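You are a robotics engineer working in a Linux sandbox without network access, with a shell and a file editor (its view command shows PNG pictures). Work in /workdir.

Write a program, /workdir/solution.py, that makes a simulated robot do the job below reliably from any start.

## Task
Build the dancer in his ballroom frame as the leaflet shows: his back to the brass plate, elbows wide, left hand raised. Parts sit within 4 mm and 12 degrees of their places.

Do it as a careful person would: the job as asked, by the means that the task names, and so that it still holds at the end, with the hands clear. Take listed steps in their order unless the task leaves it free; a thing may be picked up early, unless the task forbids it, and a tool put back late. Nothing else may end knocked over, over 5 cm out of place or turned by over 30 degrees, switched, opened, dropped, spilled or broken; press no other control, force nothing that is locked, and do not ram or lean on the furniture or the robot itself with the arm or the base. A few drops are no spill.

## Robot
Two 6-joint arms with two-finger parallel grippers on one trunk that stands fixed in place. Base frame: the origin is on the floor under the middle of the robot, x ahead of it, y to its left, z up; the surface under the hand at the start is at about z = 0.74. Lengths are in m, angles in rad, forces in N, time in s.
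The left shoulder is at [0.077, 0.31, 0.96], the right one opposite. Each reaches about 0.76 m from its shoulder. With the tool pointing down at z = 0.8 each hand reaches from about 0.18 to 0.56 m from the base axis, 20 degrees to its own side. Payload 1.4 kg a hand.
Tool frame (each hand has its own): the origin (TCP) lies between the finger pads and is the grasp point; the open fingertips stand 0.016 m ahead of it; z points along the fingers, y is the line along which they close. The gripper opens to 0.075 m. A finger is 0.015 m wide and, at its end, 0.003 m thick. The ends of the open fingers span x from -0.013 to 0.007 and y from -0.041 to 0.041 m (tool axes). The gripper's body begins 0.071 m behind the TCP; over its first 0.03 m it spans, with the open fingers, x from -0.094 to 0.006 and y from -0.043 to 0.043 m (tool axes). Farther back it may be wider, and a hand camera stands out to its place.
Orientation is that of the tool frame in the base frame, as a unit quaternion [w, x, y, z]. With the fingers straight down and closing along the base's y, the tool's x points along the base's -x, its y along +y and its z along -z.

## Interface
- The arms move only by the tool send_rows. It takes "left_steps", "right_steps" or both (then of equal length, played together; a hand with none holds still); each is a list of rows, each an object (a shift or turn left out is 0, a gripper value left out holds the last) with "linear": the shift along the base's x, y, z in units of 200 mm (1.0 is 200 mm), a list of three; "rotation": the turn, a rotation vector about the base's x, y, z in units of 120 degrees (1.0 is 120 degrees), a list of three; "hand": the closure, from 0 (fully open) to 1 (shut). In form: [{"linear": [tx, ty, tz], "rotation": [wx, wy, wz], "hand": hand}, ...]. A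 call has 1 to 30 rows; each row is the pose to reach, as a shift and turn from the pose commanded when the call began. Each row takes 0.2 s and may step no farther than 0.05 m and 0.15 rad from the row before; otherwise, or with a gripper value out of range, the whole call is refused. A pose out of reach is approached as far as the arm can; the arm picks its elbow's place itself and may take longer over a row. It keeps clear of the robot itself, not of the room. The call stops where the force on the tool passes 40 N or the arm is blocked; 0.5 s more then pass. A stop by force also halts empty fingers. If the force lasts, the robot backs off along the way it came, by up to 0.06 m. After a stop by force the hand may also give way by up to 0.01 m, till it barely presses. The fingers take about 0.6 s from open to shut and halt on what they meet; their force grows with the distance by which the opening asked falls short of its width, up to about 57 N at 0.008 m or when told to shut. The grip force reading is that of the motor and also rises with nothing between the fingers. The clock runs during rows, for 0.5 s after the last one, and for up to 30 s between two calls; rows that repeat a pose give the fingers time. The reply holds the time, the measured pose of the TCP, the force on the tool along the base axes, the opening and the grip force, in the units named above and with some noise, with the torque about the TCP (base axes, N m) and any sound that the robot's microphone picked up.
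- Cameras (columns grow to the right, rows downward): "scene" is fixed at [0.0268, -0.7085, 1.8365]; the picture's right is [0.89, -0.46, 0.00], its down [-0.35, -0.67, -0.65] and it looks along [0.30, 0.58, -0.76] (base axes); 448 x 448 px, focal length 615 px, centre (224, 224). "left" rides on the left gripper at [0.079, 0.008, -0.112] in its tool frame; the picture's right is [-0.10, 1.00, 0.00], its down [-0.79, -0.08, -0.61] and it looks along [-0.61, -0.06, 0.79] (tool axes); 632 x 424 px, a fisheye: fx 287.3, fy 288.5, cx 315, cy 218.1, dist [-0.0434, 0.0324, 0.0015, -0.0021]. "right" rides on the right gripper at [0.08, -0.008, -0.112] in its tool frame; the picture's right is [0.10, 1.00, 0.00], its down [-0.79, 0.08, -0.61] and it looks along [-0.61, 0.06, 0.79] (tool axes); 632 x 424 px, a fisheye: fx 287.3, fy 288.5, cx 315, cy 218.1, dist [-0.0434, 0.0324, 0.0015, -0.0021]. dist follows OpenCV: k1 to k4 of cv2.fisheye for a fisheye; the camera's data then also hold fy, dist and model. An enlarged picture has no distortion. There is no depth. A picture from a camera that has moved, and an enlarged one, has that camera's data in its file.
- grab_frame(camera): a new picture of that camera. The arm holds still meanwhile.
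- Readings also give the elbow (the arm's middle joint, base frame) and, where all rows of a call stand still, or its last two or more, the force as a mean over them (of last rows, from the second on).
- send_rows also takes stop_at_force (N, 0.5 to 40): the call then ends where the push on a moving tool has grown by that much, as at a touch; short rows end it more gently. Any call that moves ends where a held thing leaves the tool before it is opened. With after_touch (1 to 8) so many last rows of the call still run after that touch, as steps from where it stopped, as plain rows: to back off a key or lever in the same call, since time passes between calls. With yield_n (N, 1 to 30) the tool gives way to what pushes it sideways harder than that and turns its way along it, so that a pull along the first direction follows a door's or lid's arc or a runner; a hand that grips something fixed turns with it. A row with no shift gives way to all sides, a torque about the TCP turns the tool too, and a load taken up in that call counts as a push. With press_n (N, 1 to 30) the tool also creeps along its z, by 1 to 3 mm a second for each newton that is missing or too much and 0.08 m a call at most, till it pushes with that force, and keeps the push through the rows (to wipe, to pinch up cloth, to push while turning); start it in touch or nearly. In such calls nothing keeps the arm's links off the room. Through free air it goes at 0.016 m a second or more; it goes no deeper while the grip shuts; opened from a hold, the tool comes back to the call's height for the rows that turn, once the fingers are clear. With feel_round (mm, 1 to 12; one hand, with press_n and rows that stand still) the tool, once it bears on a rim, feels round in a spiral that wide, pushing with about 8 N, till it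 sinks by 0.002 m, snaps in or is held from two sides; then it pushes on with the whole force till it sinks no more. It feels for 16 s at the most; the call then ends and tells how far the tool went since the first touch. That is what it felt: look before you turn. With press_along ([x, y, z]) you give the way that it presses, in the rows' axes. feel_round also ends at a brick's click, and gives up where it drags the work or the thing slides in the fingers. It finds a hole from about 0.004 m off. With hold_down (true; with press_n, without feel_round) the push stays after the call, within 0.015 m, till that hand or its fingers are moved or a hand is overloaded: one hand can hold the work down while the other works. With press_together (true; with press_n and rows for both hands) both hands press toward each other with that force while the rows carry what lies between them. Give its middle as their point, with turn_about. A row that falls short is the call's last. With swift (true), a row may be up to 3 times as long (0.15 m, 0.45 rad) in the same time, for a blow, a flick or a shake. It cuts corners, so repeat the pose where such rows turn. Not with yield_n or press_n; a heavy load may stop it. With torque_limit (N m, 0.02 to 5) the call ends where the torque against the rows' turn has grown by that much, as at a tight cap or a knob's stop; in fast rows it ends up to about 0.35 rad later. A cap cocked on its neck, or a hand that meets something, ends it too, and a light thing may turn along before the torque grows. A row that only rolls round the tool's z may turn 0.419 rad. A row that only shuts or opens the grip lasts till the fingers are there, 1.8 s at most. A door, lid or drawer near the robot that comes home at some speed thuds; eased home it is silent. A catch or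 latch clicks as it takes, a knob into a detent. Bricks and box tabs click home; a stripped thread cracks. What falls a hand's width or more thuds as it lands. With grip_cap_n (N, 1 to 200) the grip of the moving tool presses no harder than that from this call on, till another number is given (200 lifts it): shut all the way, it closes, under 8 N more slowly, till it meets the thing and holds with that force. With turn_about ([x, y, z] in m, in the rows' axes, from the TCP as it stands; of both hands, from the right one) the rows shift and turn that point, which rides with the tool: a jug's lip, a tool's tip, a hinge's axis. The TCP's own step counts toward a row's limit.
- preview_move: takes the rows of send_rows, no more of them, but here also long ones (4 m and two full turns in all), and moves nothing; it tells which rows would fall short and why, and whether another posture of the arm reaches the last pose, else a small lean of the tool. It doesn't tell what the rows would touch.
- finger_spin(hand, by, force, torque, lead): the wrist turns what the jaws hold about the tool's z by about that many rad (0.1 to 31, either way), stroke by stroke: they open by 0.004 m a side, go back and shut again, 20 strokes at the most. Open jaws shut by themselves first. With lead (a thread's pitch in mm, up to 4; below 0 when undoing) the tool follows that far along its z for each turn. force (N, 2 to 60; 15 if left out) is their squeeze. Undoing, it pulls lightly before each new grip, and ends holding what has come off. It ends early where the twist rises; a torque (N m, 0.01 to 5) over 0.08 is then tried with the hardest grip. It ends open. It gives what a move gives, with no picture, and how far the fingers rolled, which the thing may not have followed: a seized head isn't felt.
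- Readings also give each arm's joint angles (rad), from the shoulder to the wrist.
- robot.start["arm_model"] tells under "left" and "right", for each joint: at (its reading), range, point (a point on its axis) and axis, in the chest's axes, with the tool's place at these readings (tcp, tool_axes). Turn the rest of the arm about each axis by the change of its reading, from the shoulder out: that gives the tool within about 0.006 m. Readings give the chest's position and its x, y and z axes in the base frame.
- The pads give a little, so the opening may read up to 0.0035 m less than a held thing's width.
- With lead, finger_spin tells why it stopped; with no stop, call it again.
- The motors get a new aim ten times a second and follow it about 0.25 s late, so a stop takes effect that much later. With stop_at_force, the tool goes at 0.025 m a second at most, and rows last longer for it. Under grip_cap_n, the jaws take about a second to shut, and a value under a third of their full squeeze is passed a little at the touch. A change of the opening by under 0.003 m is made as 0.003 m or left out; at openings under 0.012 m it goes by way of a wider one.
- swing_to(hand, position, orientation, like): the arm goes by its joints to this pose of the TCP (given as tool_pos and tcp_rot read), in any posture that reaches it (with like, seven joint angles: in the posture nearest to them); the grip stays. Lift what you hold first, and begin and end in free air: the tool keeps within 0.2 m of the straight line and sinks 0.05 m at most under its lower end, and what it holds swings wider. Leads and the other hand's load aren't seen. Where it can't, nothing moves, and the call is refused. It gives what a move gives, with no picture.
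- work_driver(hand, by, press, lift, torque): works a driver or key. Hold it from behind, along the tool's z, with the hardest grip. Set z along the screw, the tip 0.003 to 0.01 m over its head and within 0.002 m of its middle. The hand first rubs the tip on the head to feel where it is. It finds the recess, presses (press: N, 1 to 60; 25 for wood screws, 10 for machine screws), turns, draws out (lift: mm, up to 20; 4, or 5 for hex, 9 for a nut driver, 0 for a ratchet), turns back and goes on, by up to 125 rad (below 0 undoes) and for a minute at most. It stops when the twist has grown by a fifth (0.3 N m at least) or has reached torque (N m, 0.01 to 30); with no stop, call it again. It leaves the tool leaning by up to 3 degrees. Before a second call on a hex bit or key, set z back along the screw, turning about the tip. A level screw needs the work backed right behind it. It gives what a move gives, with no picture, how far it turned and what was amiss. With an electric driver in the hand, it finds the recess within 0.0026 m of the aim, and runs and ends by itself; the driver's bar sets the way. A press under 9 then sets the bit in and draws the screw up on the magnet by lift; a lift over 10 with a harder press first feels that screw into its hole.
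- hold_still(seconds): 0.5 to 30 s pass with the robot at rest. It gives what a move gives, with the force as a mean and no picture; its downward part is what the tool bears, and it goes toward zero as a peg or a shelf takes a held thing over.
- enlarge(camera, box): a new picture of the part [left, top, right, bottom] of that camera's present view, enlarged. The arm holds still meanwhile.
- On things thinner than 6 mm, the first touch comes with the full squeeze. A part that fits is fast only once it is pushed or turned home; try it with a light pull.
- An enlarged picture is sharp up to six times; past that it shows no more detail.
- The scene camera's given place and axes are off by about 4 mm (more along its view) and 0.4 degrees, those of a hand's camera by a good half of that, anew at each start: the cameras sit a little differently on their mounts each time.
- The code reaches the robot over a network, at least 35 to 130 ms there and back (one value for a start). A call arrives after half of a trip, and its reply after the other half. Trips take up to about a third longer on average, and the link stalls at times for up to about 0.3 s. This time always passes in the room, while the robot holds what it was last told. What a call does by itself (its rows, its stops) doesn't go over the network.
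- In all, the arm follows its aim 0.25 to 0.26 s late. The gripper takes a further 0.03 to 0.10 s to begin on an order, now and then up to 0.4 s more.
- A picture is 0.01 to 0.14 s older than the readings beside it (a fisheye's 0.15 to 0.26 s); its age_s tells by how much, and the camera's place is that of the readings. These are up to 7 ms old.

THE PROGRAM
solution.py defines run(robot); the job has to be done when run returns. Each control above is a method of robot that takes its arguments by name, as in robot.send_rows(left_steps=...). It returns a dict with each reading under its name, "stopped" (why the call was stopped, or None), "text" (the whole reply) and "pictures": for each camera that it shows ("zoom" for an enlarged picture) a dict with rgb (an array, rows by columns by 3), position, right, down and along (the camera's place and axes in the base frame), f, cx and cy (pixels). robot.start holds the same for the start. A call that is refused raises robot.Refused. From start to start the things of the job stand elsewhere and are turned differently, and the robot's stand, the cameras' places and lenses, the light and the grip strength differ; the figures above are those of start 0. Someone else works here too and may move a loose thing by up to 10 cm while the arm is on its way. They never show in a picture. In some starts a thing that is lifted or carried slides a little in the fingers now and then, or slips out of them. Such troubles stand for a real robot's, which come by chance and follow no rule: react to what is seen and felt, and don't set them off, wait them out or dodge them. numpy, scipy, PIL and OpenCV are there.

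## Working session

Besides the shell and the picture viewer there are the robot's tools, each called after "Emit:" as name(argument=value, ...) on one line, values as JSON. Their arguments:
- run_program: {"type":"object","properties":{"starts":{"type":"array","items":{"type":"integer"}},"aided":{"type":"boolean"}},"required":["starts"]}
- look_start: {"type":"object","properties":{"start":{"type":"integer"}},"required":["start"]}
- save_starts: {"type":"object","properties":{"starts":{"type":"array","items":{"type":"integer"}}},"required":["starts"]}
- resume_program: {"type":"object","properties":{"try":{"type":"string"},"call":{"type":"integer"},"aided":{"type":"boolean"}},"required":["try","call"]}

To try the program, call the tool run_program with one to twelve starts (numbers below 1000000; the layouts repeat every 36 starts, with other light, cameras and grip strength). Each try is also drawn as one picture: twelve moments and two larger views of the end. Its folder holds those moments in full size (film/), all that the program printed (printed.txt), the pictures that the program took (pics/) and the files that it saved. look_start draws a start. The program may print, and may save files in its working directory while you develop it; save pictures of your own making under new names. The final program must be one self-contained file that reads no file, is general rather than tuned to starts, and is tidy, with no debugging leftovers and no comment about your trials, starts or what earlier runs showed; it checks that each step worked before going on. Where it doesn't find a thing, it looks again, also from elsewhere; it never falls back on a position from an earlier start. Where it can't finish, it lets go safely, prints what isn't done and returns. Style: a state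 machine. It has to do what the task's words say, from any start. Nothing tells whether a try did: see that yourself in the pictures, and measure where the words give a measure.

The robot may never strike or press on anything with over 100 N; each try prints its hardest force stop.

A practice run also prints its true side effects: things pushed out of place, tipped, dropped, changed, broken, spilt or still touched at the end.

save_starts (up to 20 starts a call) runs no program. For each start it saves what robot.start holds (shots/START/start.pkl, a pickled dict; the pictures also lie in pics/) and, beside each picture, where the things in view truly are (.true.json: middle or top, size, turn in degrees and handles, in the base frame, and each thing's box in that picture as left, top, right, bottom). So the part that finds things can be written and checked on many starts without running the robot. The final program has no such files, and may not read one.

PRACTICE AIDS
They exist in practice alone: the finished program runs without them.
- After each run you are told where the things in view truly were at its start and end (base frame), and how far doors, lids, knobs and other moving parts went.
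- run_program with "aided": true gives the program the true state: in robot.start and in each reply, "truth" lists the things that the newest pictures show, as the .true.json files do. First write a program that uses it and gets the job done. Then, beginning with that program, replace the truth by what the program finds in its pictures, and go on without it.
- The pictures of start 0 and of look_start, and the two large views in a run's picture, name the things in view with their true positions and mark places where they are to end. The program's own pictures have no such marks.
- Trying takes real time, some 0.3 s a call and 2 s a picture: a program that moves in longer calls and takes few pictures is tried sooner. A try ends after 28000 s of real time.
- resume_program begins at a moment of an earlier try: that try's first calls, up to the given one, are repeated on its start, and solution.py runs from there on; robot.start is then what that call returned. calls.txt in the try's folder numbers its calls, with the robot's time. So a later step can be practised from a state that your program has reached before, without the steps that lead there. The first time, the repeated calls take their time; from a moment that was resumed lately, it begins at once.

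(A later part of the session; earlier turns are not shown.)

View /workdir/runs/033_start6/film.png

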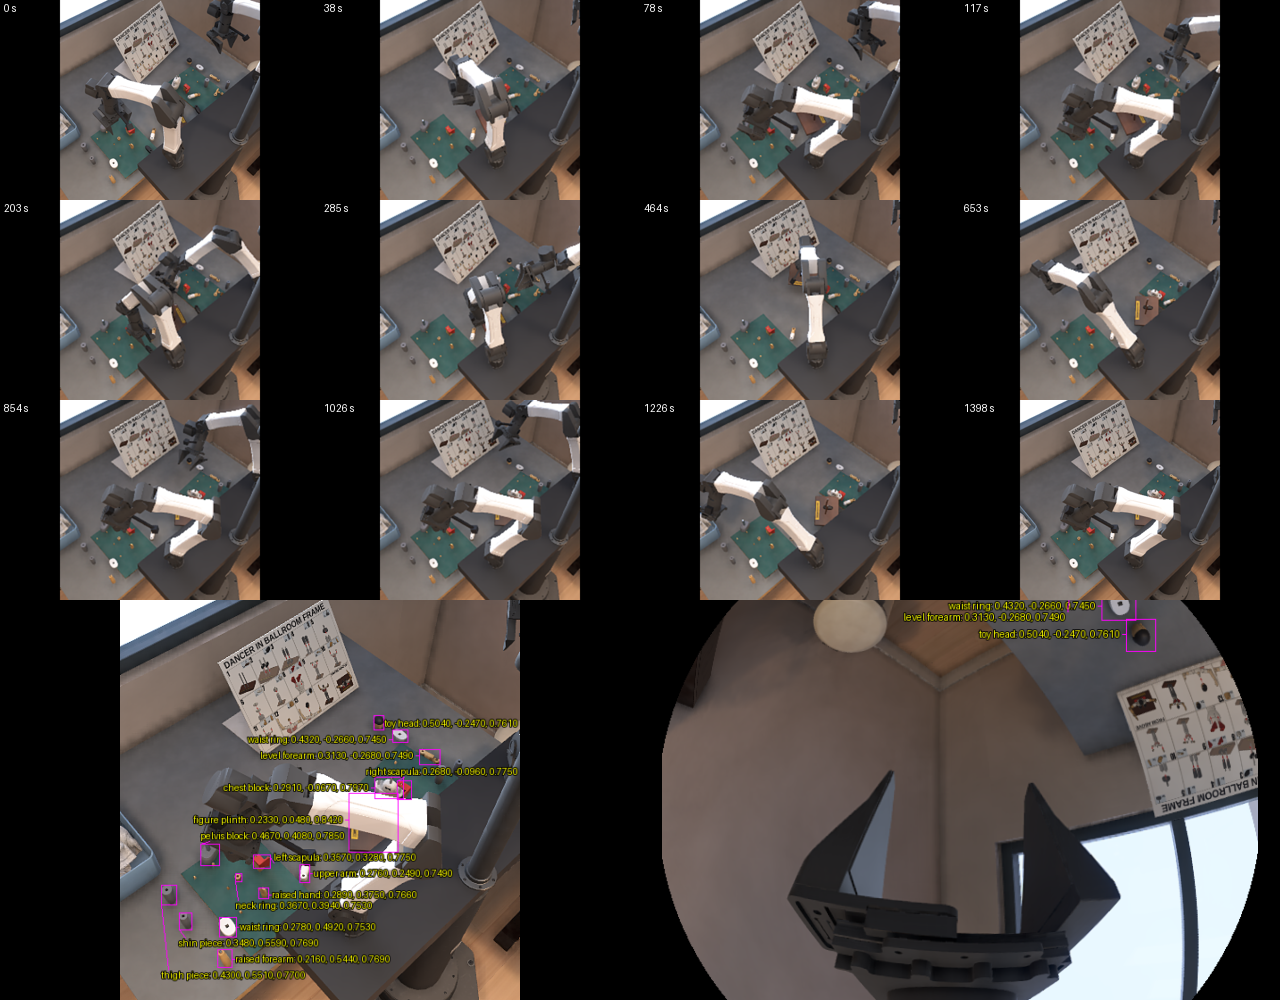

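```bash
cd /workdir/dev; cat t22.py t21.py pc.py vs.py; ls ../runs/033_start6/ck | head -20; for s in 0 1 2 3 4 5 6 7; do echo $s $(grep -c anchor ../runs/033_start$s/log.txt) $(grep anchor ../runs/033_start$s/log.txt | awk '{ if ($4>=$3+0.1 && $4>=0.45) print }' | wc -l); done
```

```text
"""t22.py RUN ck [states]: replays a run from a checkpoint with the present code"""
import os
os.environ['OMP_NUM_THREADS']=os.environ['OPENBLAS_NUM_THREADS']='1'
import sys,time,glob
from l_job import *
import dbg,drive,viz
np.set_printoptions(precision=1,suppress=True,linewidth=200)
run,ck=sys.argv[1:3];n=int(ck[:4])
os.chdir('/tmp')
robot=dbg.Spy(dbg.Replay(run,n),n)
J,name=dbg.load(glob.glob(f'/workdir/runs/{run}/ck/{ck}*')[0],robot);drive.mend(J)
obs=Room.observe
def observe(room,pictures,things,*a,**k):
    v=obs(room,pictures,things,*a,**k)
    if any(p.fisheye is None for p in pictures) and any(t.kind not in('finger',) for t in things):
        ims=[viz.draw(p,th,bl,count=150) for p,th,bl in room.views(pictures,things)]
        h=max(i.shape[0] for i in ims);im=np.hstack([np.pad(i,((0,h-i.shape[0]),(0,0),(0,0))) for i in ims])
        cv2.imwrite(f'/tmp/v{robot.n:04d}.jpg',im[...,::-1],[1,85])
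    return v
Room.observe=observe
state=getattr(J,name)
for _ in range(int(sys.argv[3]) if len(sys.argv)>3 else 99):
    print(robot.stamp(),state.__name__)
    try: state=J.advance(state)
    except dbg.Diverged as e: print('diverged',e);break
"""replays the whole pictures of a run (any planning), prints mat support"""
import os
os.environ['OMP_NUM_THREADS']=os.environ['OPENBLAS_NUM_THREADS']='1'
import sys,time,pickle
from l_job import *
import dbg,drive,viz,pc
np.set_printoptions(precision=1,suppress=True,linewidth=200)
def go(run,last,verbose):
    rp=dbg.Replay(run)
    if rp.start is None: rp.start=pickle.load(open('/workdir/shots/%s/start.pkl'%run.split('start')[1],'rb'))
    J=Job(rp);R=J.room;F=J.finder;out=[]
    obs=R.observe
    def observe(pictures,things,*a,**k):
        v=obs(pictures,things,*a,**k)
        if things[0].kind=='mat':
            out.append('%d:'%n+'/'.join('%.0f'%(100*s) for t,s in v.items() if s is not None and t.kind=='mat')+('*' if k.get('nudges') else ''))
            for i,(p,th,bl) in enumerate(R.views(pictures,things) if verbose else []): cv2.imwrite(f'/tmp/s{n}_{i}.jpg',viz.draw(p,th,bl,count=150)[...,::-1])
        return v
    R.observe=observe;first=[]
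    for n in sorted(rp.replies):
        name,r=rp.replies[n]
        if n>last: break
        if 'left_tool_pos' in r:
            for a in R.arms: a.note(r)
        if name=='grab_frame':
            side=next(iter(r['pictures']));arm=R.arms[side=='right']
            data={**r['pictures'][side],'rgb':cv2.imread(pc.find(run,n))[...,::-1]}
            arm.frame=lambda:arm.picture(data)
            if len(first)<2:
                first.append(arm.frame());R.observe(first[-1:],arm.fingers,3*MM)
                if len(first)==2: F.find_table(first)
            else: F.take_stock(arm,[])
    print(run,' '.join(out),flush=True)
v='-v' in sys.argv
for run in sys.argv[2:]:
    if run!='-v':
        if not v:
            import builtins,j_find;j_find.print=lambda *a,**k:None
        go(run,int(sys.argv[1]),v)
"""pc.py RUN call... -> pics/t.png with the program's own pictures at those calls"""
import sys,glob,cv2,numpy as np
def find(run,n):
    L=[l.split() for l in open(f'/workdir/runs/{run}/calls.txt')]
    calls=[int(l[0]) for l in L if l and l[0].isdigit() and l[-1] in('grab_frame','enlarge')]
    fs=[f for f in sorted(glob.glob(f'/workdir/runs/{run}/pics/*.png'),key=lambda f:int(f.split('/')[-1].split('_')[0])) if '/000_' not in f]
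    return dict(zip(calls[::-1],fs[::-1]))[n]
if __name__=='__main__':
    ims=[]
    for a in sys.argv[1:]:
        if 'start' in a: run=a;continue
        f=find(run,int(a));print(f);i=cv2.imread(f);s=min(632/i.shape[1],424/i.shape[0]);i=cv2.resize(i,None,fx=s,fy=s,interpolation=cv2.INTER_AREA)
        i=np.pad(i,((0,424-i.shape[0]),(0,632-i.shape[1]),(0,0)));cv2.putText(i,run[-7:]+' '+a,(3,14),0,0.5,(0,255,255),1);ims.append(i)
    if len(ims)>1 and len(ims)%2: ims.append(ims[0]*0)
    cv2.imwrite('/workdir/pics/t.png',ims[0] if len(ims)==1 else np.vstack([np.hstack(ims[k:k+2]) for k in range(0,len(ims),2)]))
import cv2,numpy as np,sys
d=sys.argv[1];ims=[cv2.imread(f'/workdir/runs/{d}/v/{int(n):04d}.jpg') for n in sys.argv[2:]]
ims=[cv2.resize(i,None,fx=min(900/i.shape[1],450/i.shape[0]),fy=min(900/i.shape[1],450/i.shape[0]),interpolation=cv2.INTER_AREA) for i in ims]
ims=[np.pad(i,((0,450-i.shape[0]),(0,900-i.shape[1]),(0,0))) for i in ims]
for i,n in zip(ims,sys.argv[2:]): cv2.putText(i,n,(3,14),0,0.5,(0,255,255),1)
if len(ims)>1 and len(ims)%2: ims.append(ims[0]*0)
cv2.imwrite('/workdir/pics/t.png',ims[0] if len(ims)==1 else np.vstack([np.hstack(ims[k:k+2]) for k in range(0,len(ims),2)]))
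0141_approach.pkl
0141_choose.pkl
0145_recover.pkl
0147_approach.pkl
0147_choose.pkl
0167_carry.pkl
0167_decide.pkl
0177_align.pkl
0202_verify.pkl
0204_verify.pkl
0217_recover.pkl
0218_verify.pkl
0226_recover.pkl
0228_approach.pkl
0228_choose.pkl
0245_recover.pkl
0252_recover.pkl
0259_decide.pkl
0261_recover.pkl
0269_recover.pkl
0 50 2
1 35 1
2 50 1
3 44 1
4 65 0
5 105 0
6 127 15
7 51 1
```

```bash
cd /workdir/dev; rm -f /tmp/s*_*.jpg; python t21.py 216 033_start6 -v 2>&1 | tail -30; ls /tmp/s*_0.jpg | tr '\n' ' '; for s in 0 1 2 3 7; do grep -n anchor ../runs/033_start$s/log.txt | awk -v s=$s '{ if ($5>=$4+0.1 && $5>=0.45) print s, $0 }' ; done
```

```text
   anchor left 0.58 0.66 [-0.3 -2.8]
   anchor right 0.63 0.68 [ 0.7 12.3]
   anchor left 0.60 0.61 [2.9 3. ]
   anchor left 0.62 0.62 [2.4 3.5]
   anchor left 0.41 0.41 [0. 0.]
   anchor left 0.49 0.50 [ 6.7 -2.1]
   anchor left 0.57 0.57 [-0. -0.]
   anchor right 0.60 0.60 [ 5.8 -5.4]
   anchor right 0.49 0.49 [ 0. -0.]
   anchor right 0.55 0.55 [ 1.9 -2.1]
   anchor right 0.61 0.62 [ 0. -0.]
   anchor left 0.55 0.55 [-0. -0.]
   anchor left 0.56 0.56 [0. 0.]
   anchor right 0.35 0.43 [13.3  1.8]
   anchor right 0.38 0.42 [22.   8.6]
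   anchor left 0.43 0.41 [-79.8   1.2]
   anchor right 0.23 0.24 [20.8 -2.7]
033_start6 2:85/37 2:41/80 6:88/28 13:80/34 19:80/33 25:88/1 32:87 37:82 42:84 48:76 52:84 56:89 61:91 64:81 67:92/39 70:91 75:41/78 83:86 90:37/75 97:81 104:94 109:85 114:83 118:81 123:40/80 127:43/73 131:88 134:76 137:65/67 140:82 145:86/30 151:85/33 155:37 171:97/61 175:32/53 208:98/31 211:29
/tmp/s104_0.jpg /tmp/s109_0.jpg /tmp/s114_0.jpg /tmp/s118_0.jpg /tmp/s123_0.jpg /tmp/s127_0.jpg /tmp/s131_0.jpg /tmp/s134_0.jpg /tmp/s137_0.jpg /tmp/s13_0.jpg /tmp/s140_0.jpg /tmp/s145_0.jpg /tmp/s151_0.jpg /tmp/s155_0.jpg /tmp/s171_0.jpg /tmp/s175_0.jpg /tmp/s19_0.jpg /tmp/s208_0.jpg /tmp/s211_0.jpg /tmp/s25_0.jpg /tmp/s2_0.jpg /tmp/s32_0.jpg /tmp/s37_0.jpg /tmp/s42_0.jpg /tmp/s48_0.jpg /tmp/s52_0.jpg /tmp/s56_0.jpg /tmp/s61_0.jpg /tmp/s64_0.jpg /tmp/s67_0.jpg /tmp/s6_0.jpg /tmp/s70_0.jpg /tmp/s75_0.jpg /tmp/s83_0.jpg /tmp/s90_0.jpg /tmp/s97_0.jpg 0 2:   anchor left 0.37 0.55 [  4.4 -28.5]
0 3:   anchor right 0.55 0.67 [ 1.5 -8.2]
1 2:   anchor right 0.49 0.66 [  1.1 -16.9]
2 3:   anchor right 0.37 0.55 [ -4.8 -21.6]
3 2:   anchor left 0.43 0.59 [ -1.9 -20.9]
7 2:   anchor left 0.05 0.61 [-26.   23.4]
```

```bash
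cd /tmp; python - <<'EOF'
import cv2,numpy as np
ims=[cv2.imread(f'/tmp/s{n}_0.jpg') for n in (6,75,175,211)]
ims=[cv2.resize(i,(948,636)) for i in ims]
cv2.imwrite('/workdir/pics/t.png',np.vstack([np.hstack(ims[:2]),np.hstack(ims[2:])]))
EOF
```

```text
(no output)
```

View /workdir/pics/t.png

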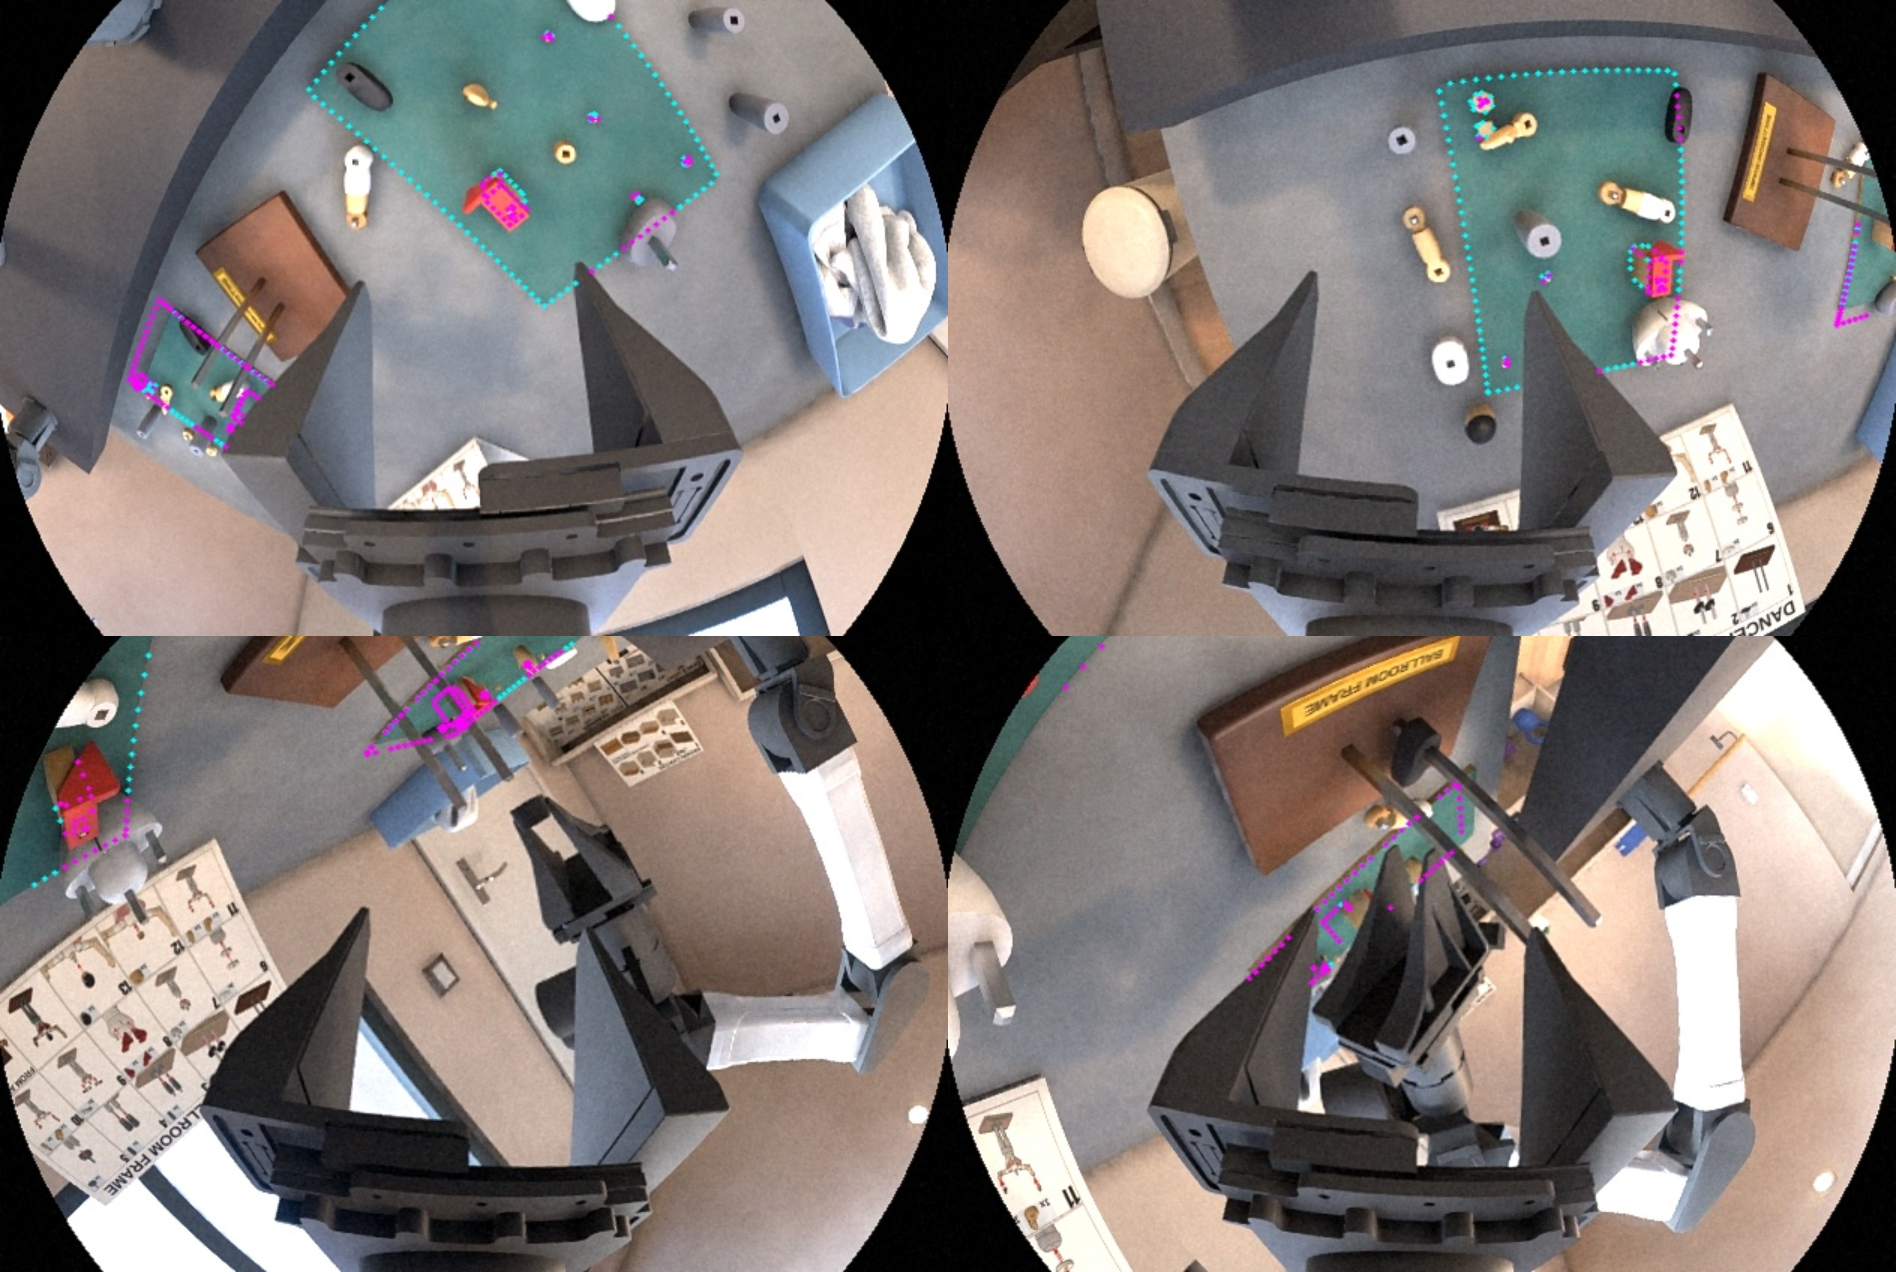

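```bash
cd /workdir/dev; ls -d ../runs/03*/replies.pkl 2>/dev/null | wc -l; ls ../runs | grep -E '^0(29|3)' | tr '\n' ' '; (python t21.py 180 033_start0 033_start1 033_start2 033_start3 030_start4 030_start10 > /tmp/a.txt 2>&1 & python t21.py 180 033_start4 033_start5 033_start7 032_start5 032_start6 > /tmp/b.txt 2>&1; wait); cat /tmp/a.txt /tmp/b.txt | sed -E 's/ [0-9]+:[0-9]+( |$)/ /g; s/ [0-9]+:[0-9]+( |$)/ /g'; cat e_belief.py
```

```text
25
029_start0 029_start10 029_start13 029_start4 029_start5 029_start7 029_start8 029_start9 030_start1 030_start10 030_start12 030_start14 030_start2 030_start4 030_start7 030_start9 031_start2 032_start0 032_start1 032_start2 032_start3 032_start4 032_start5 032_start6 032_start7 033_start0 033_start1 033_start2 033_start3 033_start4 033_start5 033_start6 033_start7 033_start0 2:69/42* 2:59/75* 6:77/37 13:68/40 19:73/90 32:70/39 38:71/54 53:67/73 68:64/39 83:59/75 101:67/89 111:59/74 116:61/81 119:60/78 127:80/86 130:80/77 136:76/84 140:69/49 148:73/57 161:73/76 168:68/66 175:61/49
033_start1 2:91/56 2:41/86* 6:88/49 32:79/87 38:84/54 56:83/91 69:84/43 73:74/92 83:61/92 87:41/92 100:76/74 111:95/83 116:82/90 120:63/90 124:47/77 132:81/75 140:61/94 143:56/89 147:33/67 153:25/79 170:76/85 174:46/98
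033_start2 2:83/49 2:8/72* 6:85/44 13:82/41 39:84/77 45:92/43 53:87/74 64:85/65 68:83/47 74:88/50 78:44/65 91:74/63 116:51/74 121:40/71 125:76/73 138:48/55 141:41/75 149:57/64 158:23/80 173:86/73 
033_start3 2:77/41* 2:55/80 6:74/50 12:77/44 32:83/78 37:81/60 46:79/86 64:80/81 78:82 91:75/83 116:62/88 120:62/77 124:50/76 128:84/77 140:57/84 143:57/84 146:54/82 150:84/51 170:92/85 174:59/62
030_start4 2:81/42 2:50/64 6:84/44 35:92 43:79/29 56:89/74 63:78/100 67:88/38 71:87/37 88:65 94:67/56 107:39/57 114:59/71 130:63/52 139:69/49 153:69/61 162:50/43 
030_start10 2:78/29 2:51/75* 6:81/29 11:75/18 17:83/28 25:84/57 29:81/35 47:78/69 58:77/52 71:74/40 75:73/49 97:49/66 121:66 131:60/58 143:40/45 154:38/70 159:61/28 180:57*
033_start4 2:81/42 2:50/64 6:83/45 35:90 46:90/63 55:85/65 66:89/35 70:83/45 78:36/68 92:73/56 105:41/53 126:68 130:43/59 137:45/69 144:43/55 147:87/71 152:79/18 
033_start5 2:79/35 2:49/74 6:82/32 13:76/43 19:78/46 37:68/50 42:86/42 55:75/55 63:77/63 75:36/63 88:36/71 113:48/71 121:52/76 125:49/60 138:44/68 141:45/64 157:84/54 161:44/75 179:96/69
033_start7 2:81/37* 2:7/82 6:82/41 12:78/41 26:87/87 39:91/64 58:99/75 65:90/95 69:81/47 73:85/73 88:63/78 102:48/73 120:74 125:80/70 133:84/72 145:84/78 152:41/92 174:53/75
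032_start5 2:79/20 2:63/75 6:83/40 13:73/44 19:84/73 38:84/59 43:82/87 61:83 66:44/64 72:49/76 85:56/88 101:43/69 106:61/71 111:84/82 116:53/73 127:50/92 134:73/79 164:60/99
032_start6 2:85/36 2:33/17 6:80/29 14:80/32 20:87/49 40:87/50 54:75/37 58:81/40 62:78/68 66:82/80 70:88/73 81:82* 87:67/81 93:70/78 106:54/82 112:47/79 119:100/71 137:79 152:83/39 171:94/72 
from d_parts import *


# ---------------------------------------------------------------- what the robot believes

class Estimate(Node):
    """A pose whose uncertainty the belief keeps, in the room or on a carrier (table, plinth or hand)."""
    carrier = None

    @property
    def chain(self):
        return (self.carrier.chain if self.carrier else []) + [self]

    @property
    def pose(self):
        return chained(self.chain)

    def sensitivity(self):
        return np.eye(6)

    def correct(self, change):
        self.T = self.T @ untwist(change)


class Hand(Estimate):
    """Where a tool truly is. It differs from the reading by an offset and a sag in each joint, by a fixed twist,
    by a small twist that holds only near the present posture, and by a twist of the arm's base."""
    SPREAD = np.array([.012, .02, .02, .045, .045, .045] + [.05] * 5 + [.004] * 6 + [.001] * 3 + [.004] * 3
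                      + [.007, .004, .004, .008, .02, .001])
    LOCAL = slice(17, 23)

    def __init__(self, side):
        super().__init__(np.eye(4))
        self.side, self.errors, self.q = side, np.zeros(len(self.SPREAD)), np.zeros(6)

    def loads(self, q):
        """The lever (m) with which the weight of the arm bends each joint."""
        frames = links(self.side, q)
        weight_at = (frames[6] @ [-0.04, 0, -0.12, 1])[..., :3]
        return np.stack([np.sum(cross(EZ, weight_at - frames[j][..., :3, 3]) * frames[j][..., :3, JOINT_AXES[j]], -1)
                         for j in range(6)], -1)

    def bend(self, q):
        return self.errors[:6] + np.append(0, self.errors[6:11]) * self.loads(q)

    def tip(self):
        return untwist(self.errors[11:17] + self.errors[self.LOCAL])

    def stand(self):
        base = pose(position=BASE[self.side])
        return base @ untwist(self.errors[23:]) @ inverse(base)

    def true(self, q):
        return self.stand() @ forward(self.side, q + self.bend(q)) @ self.tip()

    def joints(self, T, rough=False):
        """The joint readings at which the tool truly has these poses."""
        q = solve_joints(self.side, inverse(self.stand()) @ T @ inverse(self.tip()))
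        if rough:
            return q - self.bend(self.q)
        return q - self.bend(q - self.bend(q - self.bend(q)))

    def sensitivity(self):
        back = np.kron(np.eye(2), self.T[:3, :3].T)
        by_joint = back @ jacobian(self.side, self.q + self.bend(self.q), self.T[:3, 3])
        by_base = np.eye(6)
        by_base[:3, 3:] = cross(np.eye(3), self.T[:3, 3] - BASE[self.side]).T
        return np.hstack([by_joint, (by_joint * self.loads(self.q))[:, 1:], np.eye(6), np.eye(6), back @ by_base])

    def correct(self, change):
        self.errors += change
        self.T = self.true(self.q)


class Thing(Estimate):
    """A rigid thing."""

    def __init__(self, kind, shape, T, carrier=None):
        super().__init__(T)
        self.kind, self.shape, self.carrier = kind, shape, carrier

    @property
    def middle(self):
        return apply(self.pose, self.shape.middle)

    def put(self, T, carrier):
        """Sets the thing's pose in the room, and lets it ride on a carrier from now on."""
        self.T, self.carrier = inverse(carrier.pose) @ T, carrier

    def scatter(self, shift, lift, tilt, yaw, up=EZ):
        """The covariance, in own axes, of a play about the thing's middle: across and along a direction in the room."""
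        back = self.pose[:3, :3].T @ frame(up, [0.8, 0.5, 0.33])
        carry = np.block([[back, cross(np.eye(3), self.shape.middle) @ back], [np.zeros((3, 3)), back]])
        return carry * np.square([shift, shift, lift, tilt, tilt, yaw]) @ carry.T


class Belief:
    """A Kalman filter over both hands, both camera mounts and all things."""

    def __init__(self):
        self.slots, self.P = {}, np.zeros((0, 0))

    def restart(self, estimate, covariance):
        """Makes an estimate independent of all others."""
        if estimate not in self.slots:
            self.slots[estimate] = slice(len(self.P), len(self.P) + len(covariance))
            self.P = block_diag(self.P, covariance)
        s = self.slots[estimate]
        self.P[s] = self.P[:, s] = 0
        self.P[s, s] = covariance

    def loosen(self, estimate, covariance):
        s = self.slots[estimate]
        self.P[s, s] += covariance

    def forget(self, estimate):
        s = self.slots.pop(estimate)
        size = s.stop - s.start
        self.P = np.delete(np.delete(self.P, s, 0), s, 1)
        self.slots = {e: t if t.start < s.start else slice(t.start - size, t.stop - size) for e, t in self.slots.items()}

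    def moved(self, hand, q):
        """Takes a new joint reading; the farther the arm went, the less of its local error stays."""
        way = np.abs(q - hand.q).max()
        keep = np.exp(-way / 1.2 - min(20 * way, 0.08))
        s = np.arange(len(self.P))[self.slots[hand]][Hand.LOCAL]
        self.P[s] *= keep
        self.P[:, s] *= keep
        self.P[s, s] += (1 - keep ** 2) * Hand.SPREAD[Hand.LOCAL] ** 2
        hand.errors[Hand.LOCAL] *= keep
        hand.q = q
        hand.T = hand.true(q)

    def relate(self, views):
        """The estimates that the views depend on, and how their poses follow the filter's state."""
        chains = [chain for picture, things, _ in views for chain in [picture.chain] + [c for _, c in things]]
        nodes = list(dict.fromkeys(node for chain in chains for node in chain if node in self.slots))
        A = np.zeros((6 * len(nodes), len(self.P)))
        for k, node in enumerate(nodes):
            A[6 * k:6 * k + 6, self.slots[node]] = node.sensitivity()
            node.expect(None)
        return nodes, A

    def propose(self, views, reach, count=160, nudges=()):
        """Fits the views. The fit has to be accepted or undone before anything else is done."""
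        nodes, A = self.relate(views)
        weight = np.linalg.inv(A @ self.P @ A.T + np.eye(len(A)) * 1e-10)
        for node, T in nudges:
            node.T = T
        fit = Fit(views, ladder(reach), count, (nodes, weight))
        fit.A = A
        return fit

    def accept(self, fit):
        n = len(fit.A)
        gain = self.P @ fit.A.T @ fit.weight[:n, :n]
        change = gain @ fit.offsets()[:n]
        self.P -= gain @ (np.linalg.inv(fit.weight[:n, :n]) - np.linalg.inv(fit.H)[:n, :n]) @ gain.T
        self.P = (self.P + self.P.T) / 2
        fit.undo()
        for estimate, s in self.slots.items():
            estimate.correct(change[s])
```

```bash
cd /workdir; sed -n '/APPROACH level hand/,$p' runs/033_start5/log.txt | grep -v -E "anchor|glided|lowered|DECIDE|CHOOSE" | cut -c1-200 | head -70
```

```text
[1373 t=2549 real=5017 cpu=381 mem=436] APPROACH level hand left seat c5.0 w21 rel2
   examine 2 level hand 0.77/123 0.77/122 0.25/-3 0.59/81 0.26/-4 5 best 0.77 moved [ 0.3 -1.1 -0.1 17.1 11.  -2. ]
[1386 t=2578 real=5049 cpu=383 mem=436] TAKE level hand 
   width 20.9 17.8 miss [ 0.7 -0.1  0.   6.2 -0.7 -4.5]
[1393 t=2593 real=5069 cpu=383 mem=436] GAUGE level hand 
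   examine 2 level hand 0.44/24 0.75/80 0.26/-5 0.55/49 0.25/-7 5 best 0.75 moved [  0.4  -0.6   0.5 -12.2  -7.2 182.4]
[1396 t=2594 real=5074 cpu=384 mem=436] CARRY level hand left seat c1.3 w19 rel2
   peg 2 level :0.24 plinth:0.01 upper :0.53 level :0.17 finger:0.80 finger:0.77 off [ 18.7   8.   22.9 -14.7 -56.9 124.9] hold [-0.   0.   0.  -0.  -0.  -0.1]
level hand: the part or its peg is not where it should be
[1410 t=2629 real=5246 cpu=387 mem=436] RECOVER level hand 
[1416 t=2645 real=5359 cpu=389 mem=436] GAUGE level hand 
   examine 2 level hand 0.26/-5 0.27/-2 0.20/-25 0.33/10 0.22/-21 0.33/9 41 best 0.33 moved [  -2.6   -0.3    6.  3015.2  -74.9   -1.3]
level hand: the part is not to be seen in the fingers
[1421 t=2653 real=5439 cpu=391 mem=436] RECOVER level hand 
   !! 1425 heard: thud
[1427 t=2672 real=5549 cpu=393 mem=436] GAUGE level hand 
   examine 2 level hand 0.32/3 0.35/7 0.28/-6 0.42/17 0.24/-13 0.39/12 41 best 0.42 moved [  -0.4    0.2    7.7 3016.1  -62.7   77. ]
level hand: the part is not to be seen in the fingers
[1429 t=2672 real=5556 cpu=393 mem=436] RECOVER level hand 
[1434 t=2686 real=5586 cpu=395 mem=436] SET_ASIDE level hand 
[1434 t=2686 real=5595 cpu=403 mem=436] PUT_DOWN level hand left table c0.0 w19 rel3
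   down [  6.5   0.6  18.9  -5.2 -13.7   7.9]
[1446 t=2730 real=5690 cpu=406 mem=436] APPROACH level hand left seat c0.9 w10 rel2
   examine 2 level hand 0.10/-69 0.12/-61 0.11/-71 0.12/-60 0.11/-57 0.12/-65 29 best 0.15 moved [   1.9    6.    -2.7  109.8 -334.7 -277.8]
level hand: the part is not where it was
[1456 t=2750 real=5734 cpu=416 mem=436] RECOVER level hand 
[1459 t=2763 real=5751 cpu=417 mem=436] REVIEW level hand 
   review plinth:0.64 shoe:0.80 shin:0.66 shin:0.66 thigh:0.72 thigh:0.74 pelvis:0.68 waist ring:0.80 waist ring:0.57 chest:0.68 left scapula:0.57 right scapul:0.55 upper arm:0.62 upper arm:0.59 raise
[1467 t=2774 real=5778 cpu=419 mem=436] SEEK level hand 
   gone head [ 480.5 -174.4  767.5]
   gone neck ring [433.6 432.1 754.7]
   found level hand attempt 0 share 0.81 [345.8 -35.2 746.2]
   found head attempt 0 share 0.81 [750.2 378.3 754.7]
    hole facing 0.79 scale 2120 sure 0.78 yaw 0.5
    hole facing 0.92 scale 2400 sure 0.83 yaw 0.9
    hole facing 0.94 scale 2538 sure 0.79 yaw 0.8
    hole facing 0.78 scale 2514 sure 0.83 yaw 0.5
    hole facing 0.79 scale 2120 sure 0.78 yaw -0.2
    hole facing 0.92 scale 2400 sure 0.83 yaw 0.2
    hole facing 0.94 scale 2538 sure 0.79 yaw 0.1
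    hole facing 0.78 scale 2514 sure 0.83 yaw -0.2
   found neck ring attempt 0 share 0.95 [435.8 432.9 754.3]
[1683 t=3030 real=6383 cpu=496 mem=453] APPROACH level hand right air c6.3 w9 rel0
   examine 2 level hand 0.77/76 0.77/78 0.27/-61 0.50/26 0.26/-62 5 best 0.77 moved [  0.1  -1.2   0.3 -47.5  -7.   13.2]
[1694 t=3067 real=6426 cpu=499 mem=463] TAKE level hand 
   width 8.9 8.4 miss [-1.  -0.8 -1.4 -1.8 -5.  -3. ]
[1701 t=3083 real=6444 cpu=499 mem=463] GAUGE level hand 
   examine 2 level hand 0.71/51 0.73/52 0.29/-1 0.52/26 0.22/-12 5 best 0.71 moved [  0.3  -0.4   0.1 -22.   -9.9 -38.1]
[1704 t=3084 real=6450 cpu=500 mem=463] OFFER level hand right air c4.6 w9 rel0
[1710 t=3102 real=6479 cpu=502 mem=463] APPROACH level hand left seat c2.6 w10 rel2
   examine 2 level hand 0.72/39 0.73/40 0.23/-13 0.61/27 0.29/-5 5 best 0.72 moved [ 0.3  0.5  0.1 -4.8  2.4 -2.7]
[1719 t=3121 real=6508 cpu=505 mem=463] TAKE level hand 
   width 9.7 7.9 miss [ 0.1 -0.4 -1.4  2.4  0.6 -2.8]
[1727 t=3136 real=6529 cpu=506 mem=463] GAUGE level hand 
   examine 2 level hand 0.73/39 0.73/39 0.27/-6 0.50/24 0.20/-15 5 best 0.73 moved [  0.3   0.3  -0.1 -20.9  -8.   -6.5]
[1730 t=3137 real=6534 cpu=506 mem=463] CARRY level hand left seat c0.1 w9 rel2
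   peg 2 level :0.76 upper :0.71 level :0.78 finger:0.79 finger:0.82 off [ 0.5  1.6 26.3  4.7  7.3 20.3] hold [ 0.1 -0.1 -0.8 -4.  10.7  4.6]
[1740 t=3163 real=6570 cpu=512 mem=463] ALIGN level hand 
   peg 2 level :0.77 upper :0.73 level :0.75 finger:0.79 finger:0.85 off [ 0.7  0.5 17.6  2.  -7.7  5.7] hold [ 0.3 -0.  -0.9 -5.3  9.4  6.5]
   peg 2 level :0.73 upper :0.74 level :0.80 finger:0.81 finger:0.82 off [-1.1  0.2 13.9 -1.4 -3.2  2.8] hold [ 0.3  0.  -0.8 -7.8  7.9  6.4]
[1748 t=3173 real=6583 cpu=512 mem=463] THREAD level hand 
   tap [-0.3  0.3 -6.8  1.1 -3.2 -0.8]
   peg 2 level :0.70 upper :0.78 level :0.73 finger:0.86 finger:0.79 off [ 0.2 -0.8  2.4 -5.  -9.3 -4.5] hold [ 0.2 -0.  -0.7 -9.7 10.4  4.6]
[1753 t=3182 real=6609 cpu=512 mem=463] LOWER level hand 
   light 8.8 10.5
   examine 2 level hand 0.72/43 0.70/41 2 best 0.72 moved [  0.1   0.1   0.   19.1   1.1 -28.3]
   before letting go [ -0.1  -0.8   1.6  13.6  -4.  -17.1]
[1760 t=3194 real=6648 cpu=513 mem=463] VERIFY level hand 
   examine 2 level hand 0.79/89 0.80/90 0.61/60 0.27/-23 4 best 0.79 moved [ 0.1 -0.8  0.1 -8.6 57.3  4.1]
   verify True [  0.2  -0.    0.8 -17.8  39.6   1. ]
```

View /workdir/runs/033_start5/film.png

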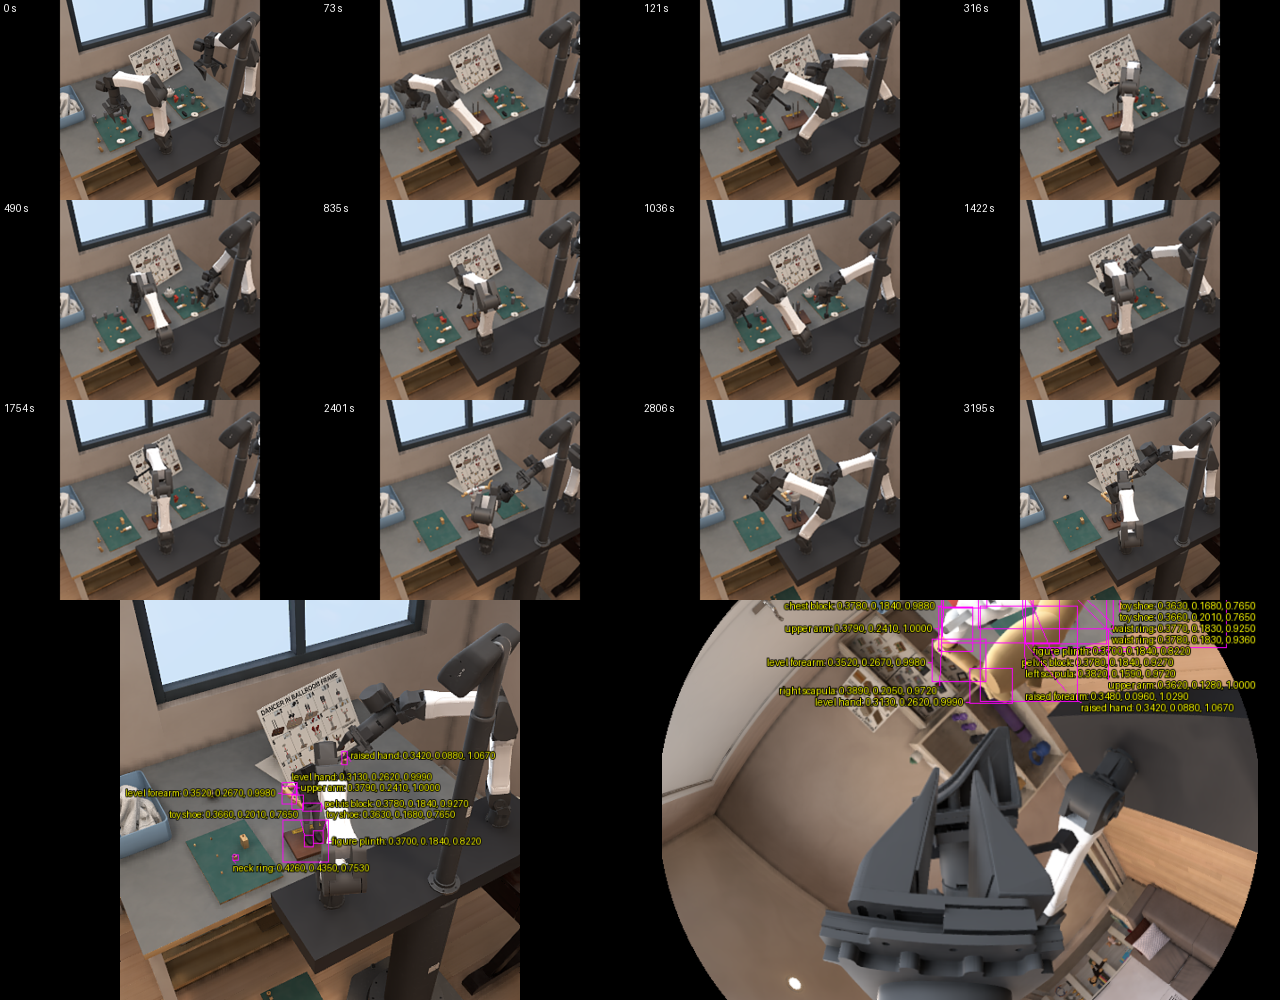

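```bash
cd /workdir/dev; ls ../runs/033_start5/v | awk '$1>"1375" && $1<"1425"' | tr '\n' ' '; python vs.py 033_start5 1386 1389 1396 1410; grep -n "STANDS" -B1 -A12 d_parts.py | head -50
```

```text
1386.jpg 1390.jpg 1396.jpg 1410.jpg 101-MAT = Shape(block(GREEN, (-144.5, 144.5), (-104.6, 104.6), (7.9, 8)))
102:STANDS = [stands(1), stands(-1)]
103-BASKET = Shape(block(BLUE, (183, 481), (396, 603), (0, 88)), block(WHITE, (220, 450), (420, 580), (88, 135)))
104-LEAFLET = Shape(Piece([ring([(0, 1), (2, 1), (155, 263), (153, 263)], y, axis=1) for y in (-211.7, 211.7)], PAPER),
105-                block(PAPER, (2, 190), (-211.7, 211.7), (0, 2), seen=False))
106-
107-
108-# ---------------------------------------------------------------- the robot (mm; the hand in tool axes)
109-
110-def finger(side, tip):
111-    """One finger, measured from its pad."""
112-    sections = [(tip, -5.4, 6.4, -0.3, 2.4), (-12.6, -28, 6.6, 0.5, 6.8), (-38, -51.4, 6.4, 2.3, 17.6),
113-                (-51, -66, 6.5, 3, 22.8), (-63, -92, 7, 4.2, 23.2)]
114-    return Shape(*hollowed([[(back, side * inner, z), (front, side * inner, z), (front, side * outer, z),[ WARN:0@0.014] global loadsave.cpp:275 findDecoder imread_('/workdir/runs/033_start5/v/1389.jpg'): can't open/read file: check file path/integrity
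Traceback (most recent call last):
  File "/workdir/dev/vs.py", line 3, in <module>
    ims=[cv2.resize(i,None,fx=min(900/i.shape[1],450/i.shape[0]),fy=min(900/i.shape[1],450/i.shape[0]),interpolation=cv2.INTER_AREA) for i in ims]
                                      ^^^^^^^
AttributeError: 'NoneType' object has no attribute 'shape'
```

View /workdir/pics/t.png

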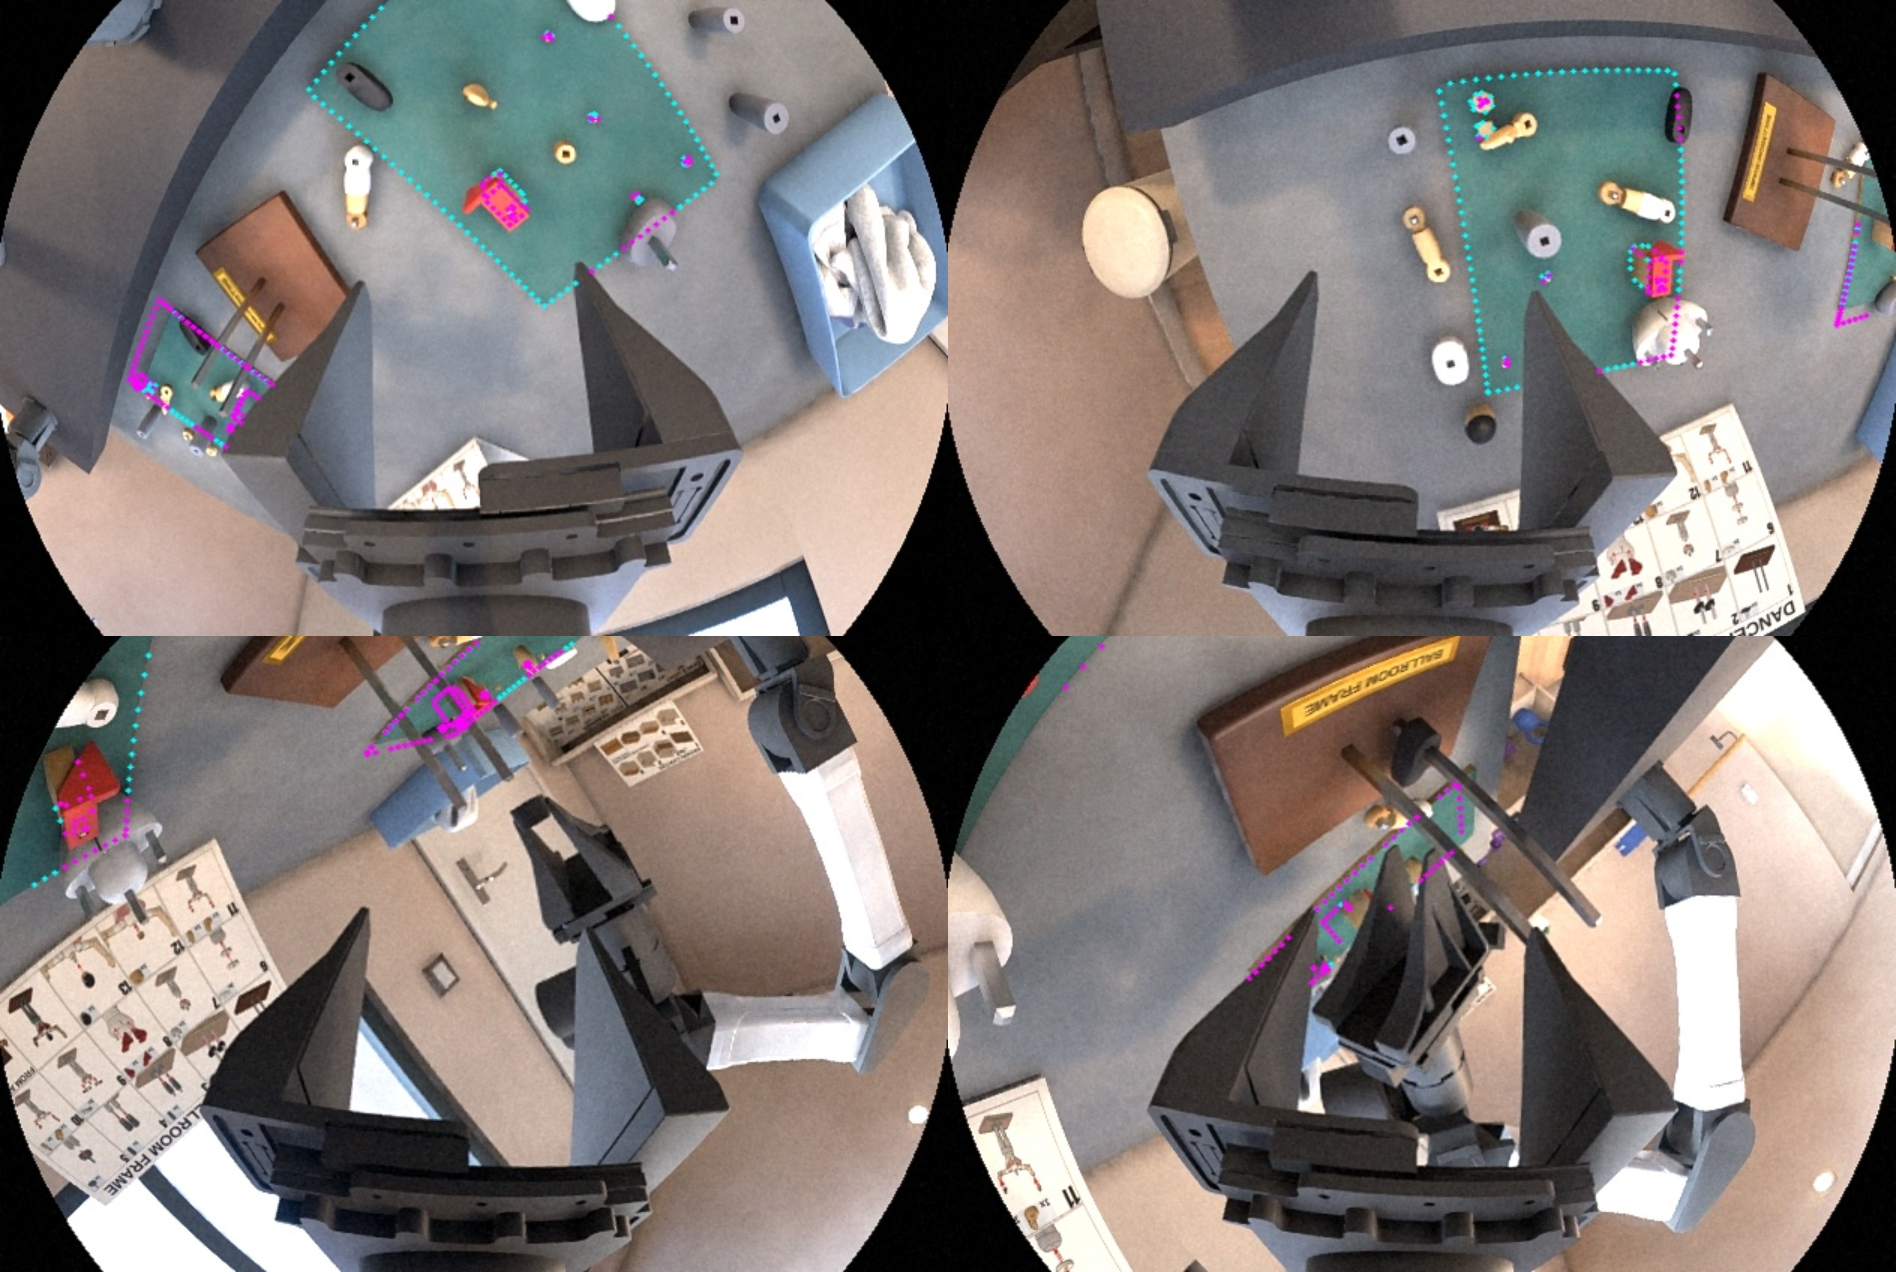

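```bash
cd /workdir/dev; python vs.py 033_start5 1386 1390 1396 1410; sed -n 84,101p d_parts.py
```

```text
def stands(side):
    """The wooden stands on a mat, on which the kit is packed."""
    pegs = [(29.6, 39.9, 8), (109.8, 84.9, 8), (109.8, 27.9, 8), (34.9, -54.7, 45.9)]
    pieces = [block(WOOD, (14.4, 43.3), sorted((-63.5 * side, -46.25 * side)), (8, 45.9))]
    if side > 0:
        pegs.append((-42.2, 54.9, 8))
    else:
        pegs.append((-125.2, 74.8, 21.3))
        pieces += [lathe(WOOD, [(8, 7.9), (21.3, 7.9)], (-125.2, -74.8), count=16),
                   block(WOOD, (-109.3, -97.3), (-80.8, -68.8), (8, 13.7))]
    return Shape(*pieces, *[peg((x, y * side), z, z + 7, half=2.65, colour=WOOD, tip=(1.3, 2)) for x, y, z in pegs])


TABLE_HEIGHT, MAT_HEIGHT = 0.74, 8 * MM
TABLE_LOW, TABLE_HIGH = np.array([-0.195, -0.61]), np.array([0.604, 0.61])
MAT_HALF, MAT_OFFSET = np.array([0.1445, 0.1046]), 0.26
MAT = Shape(block(GREEN, (-144.5, 144.5), (-104.6, 104.6), (7.9, 8)))
```

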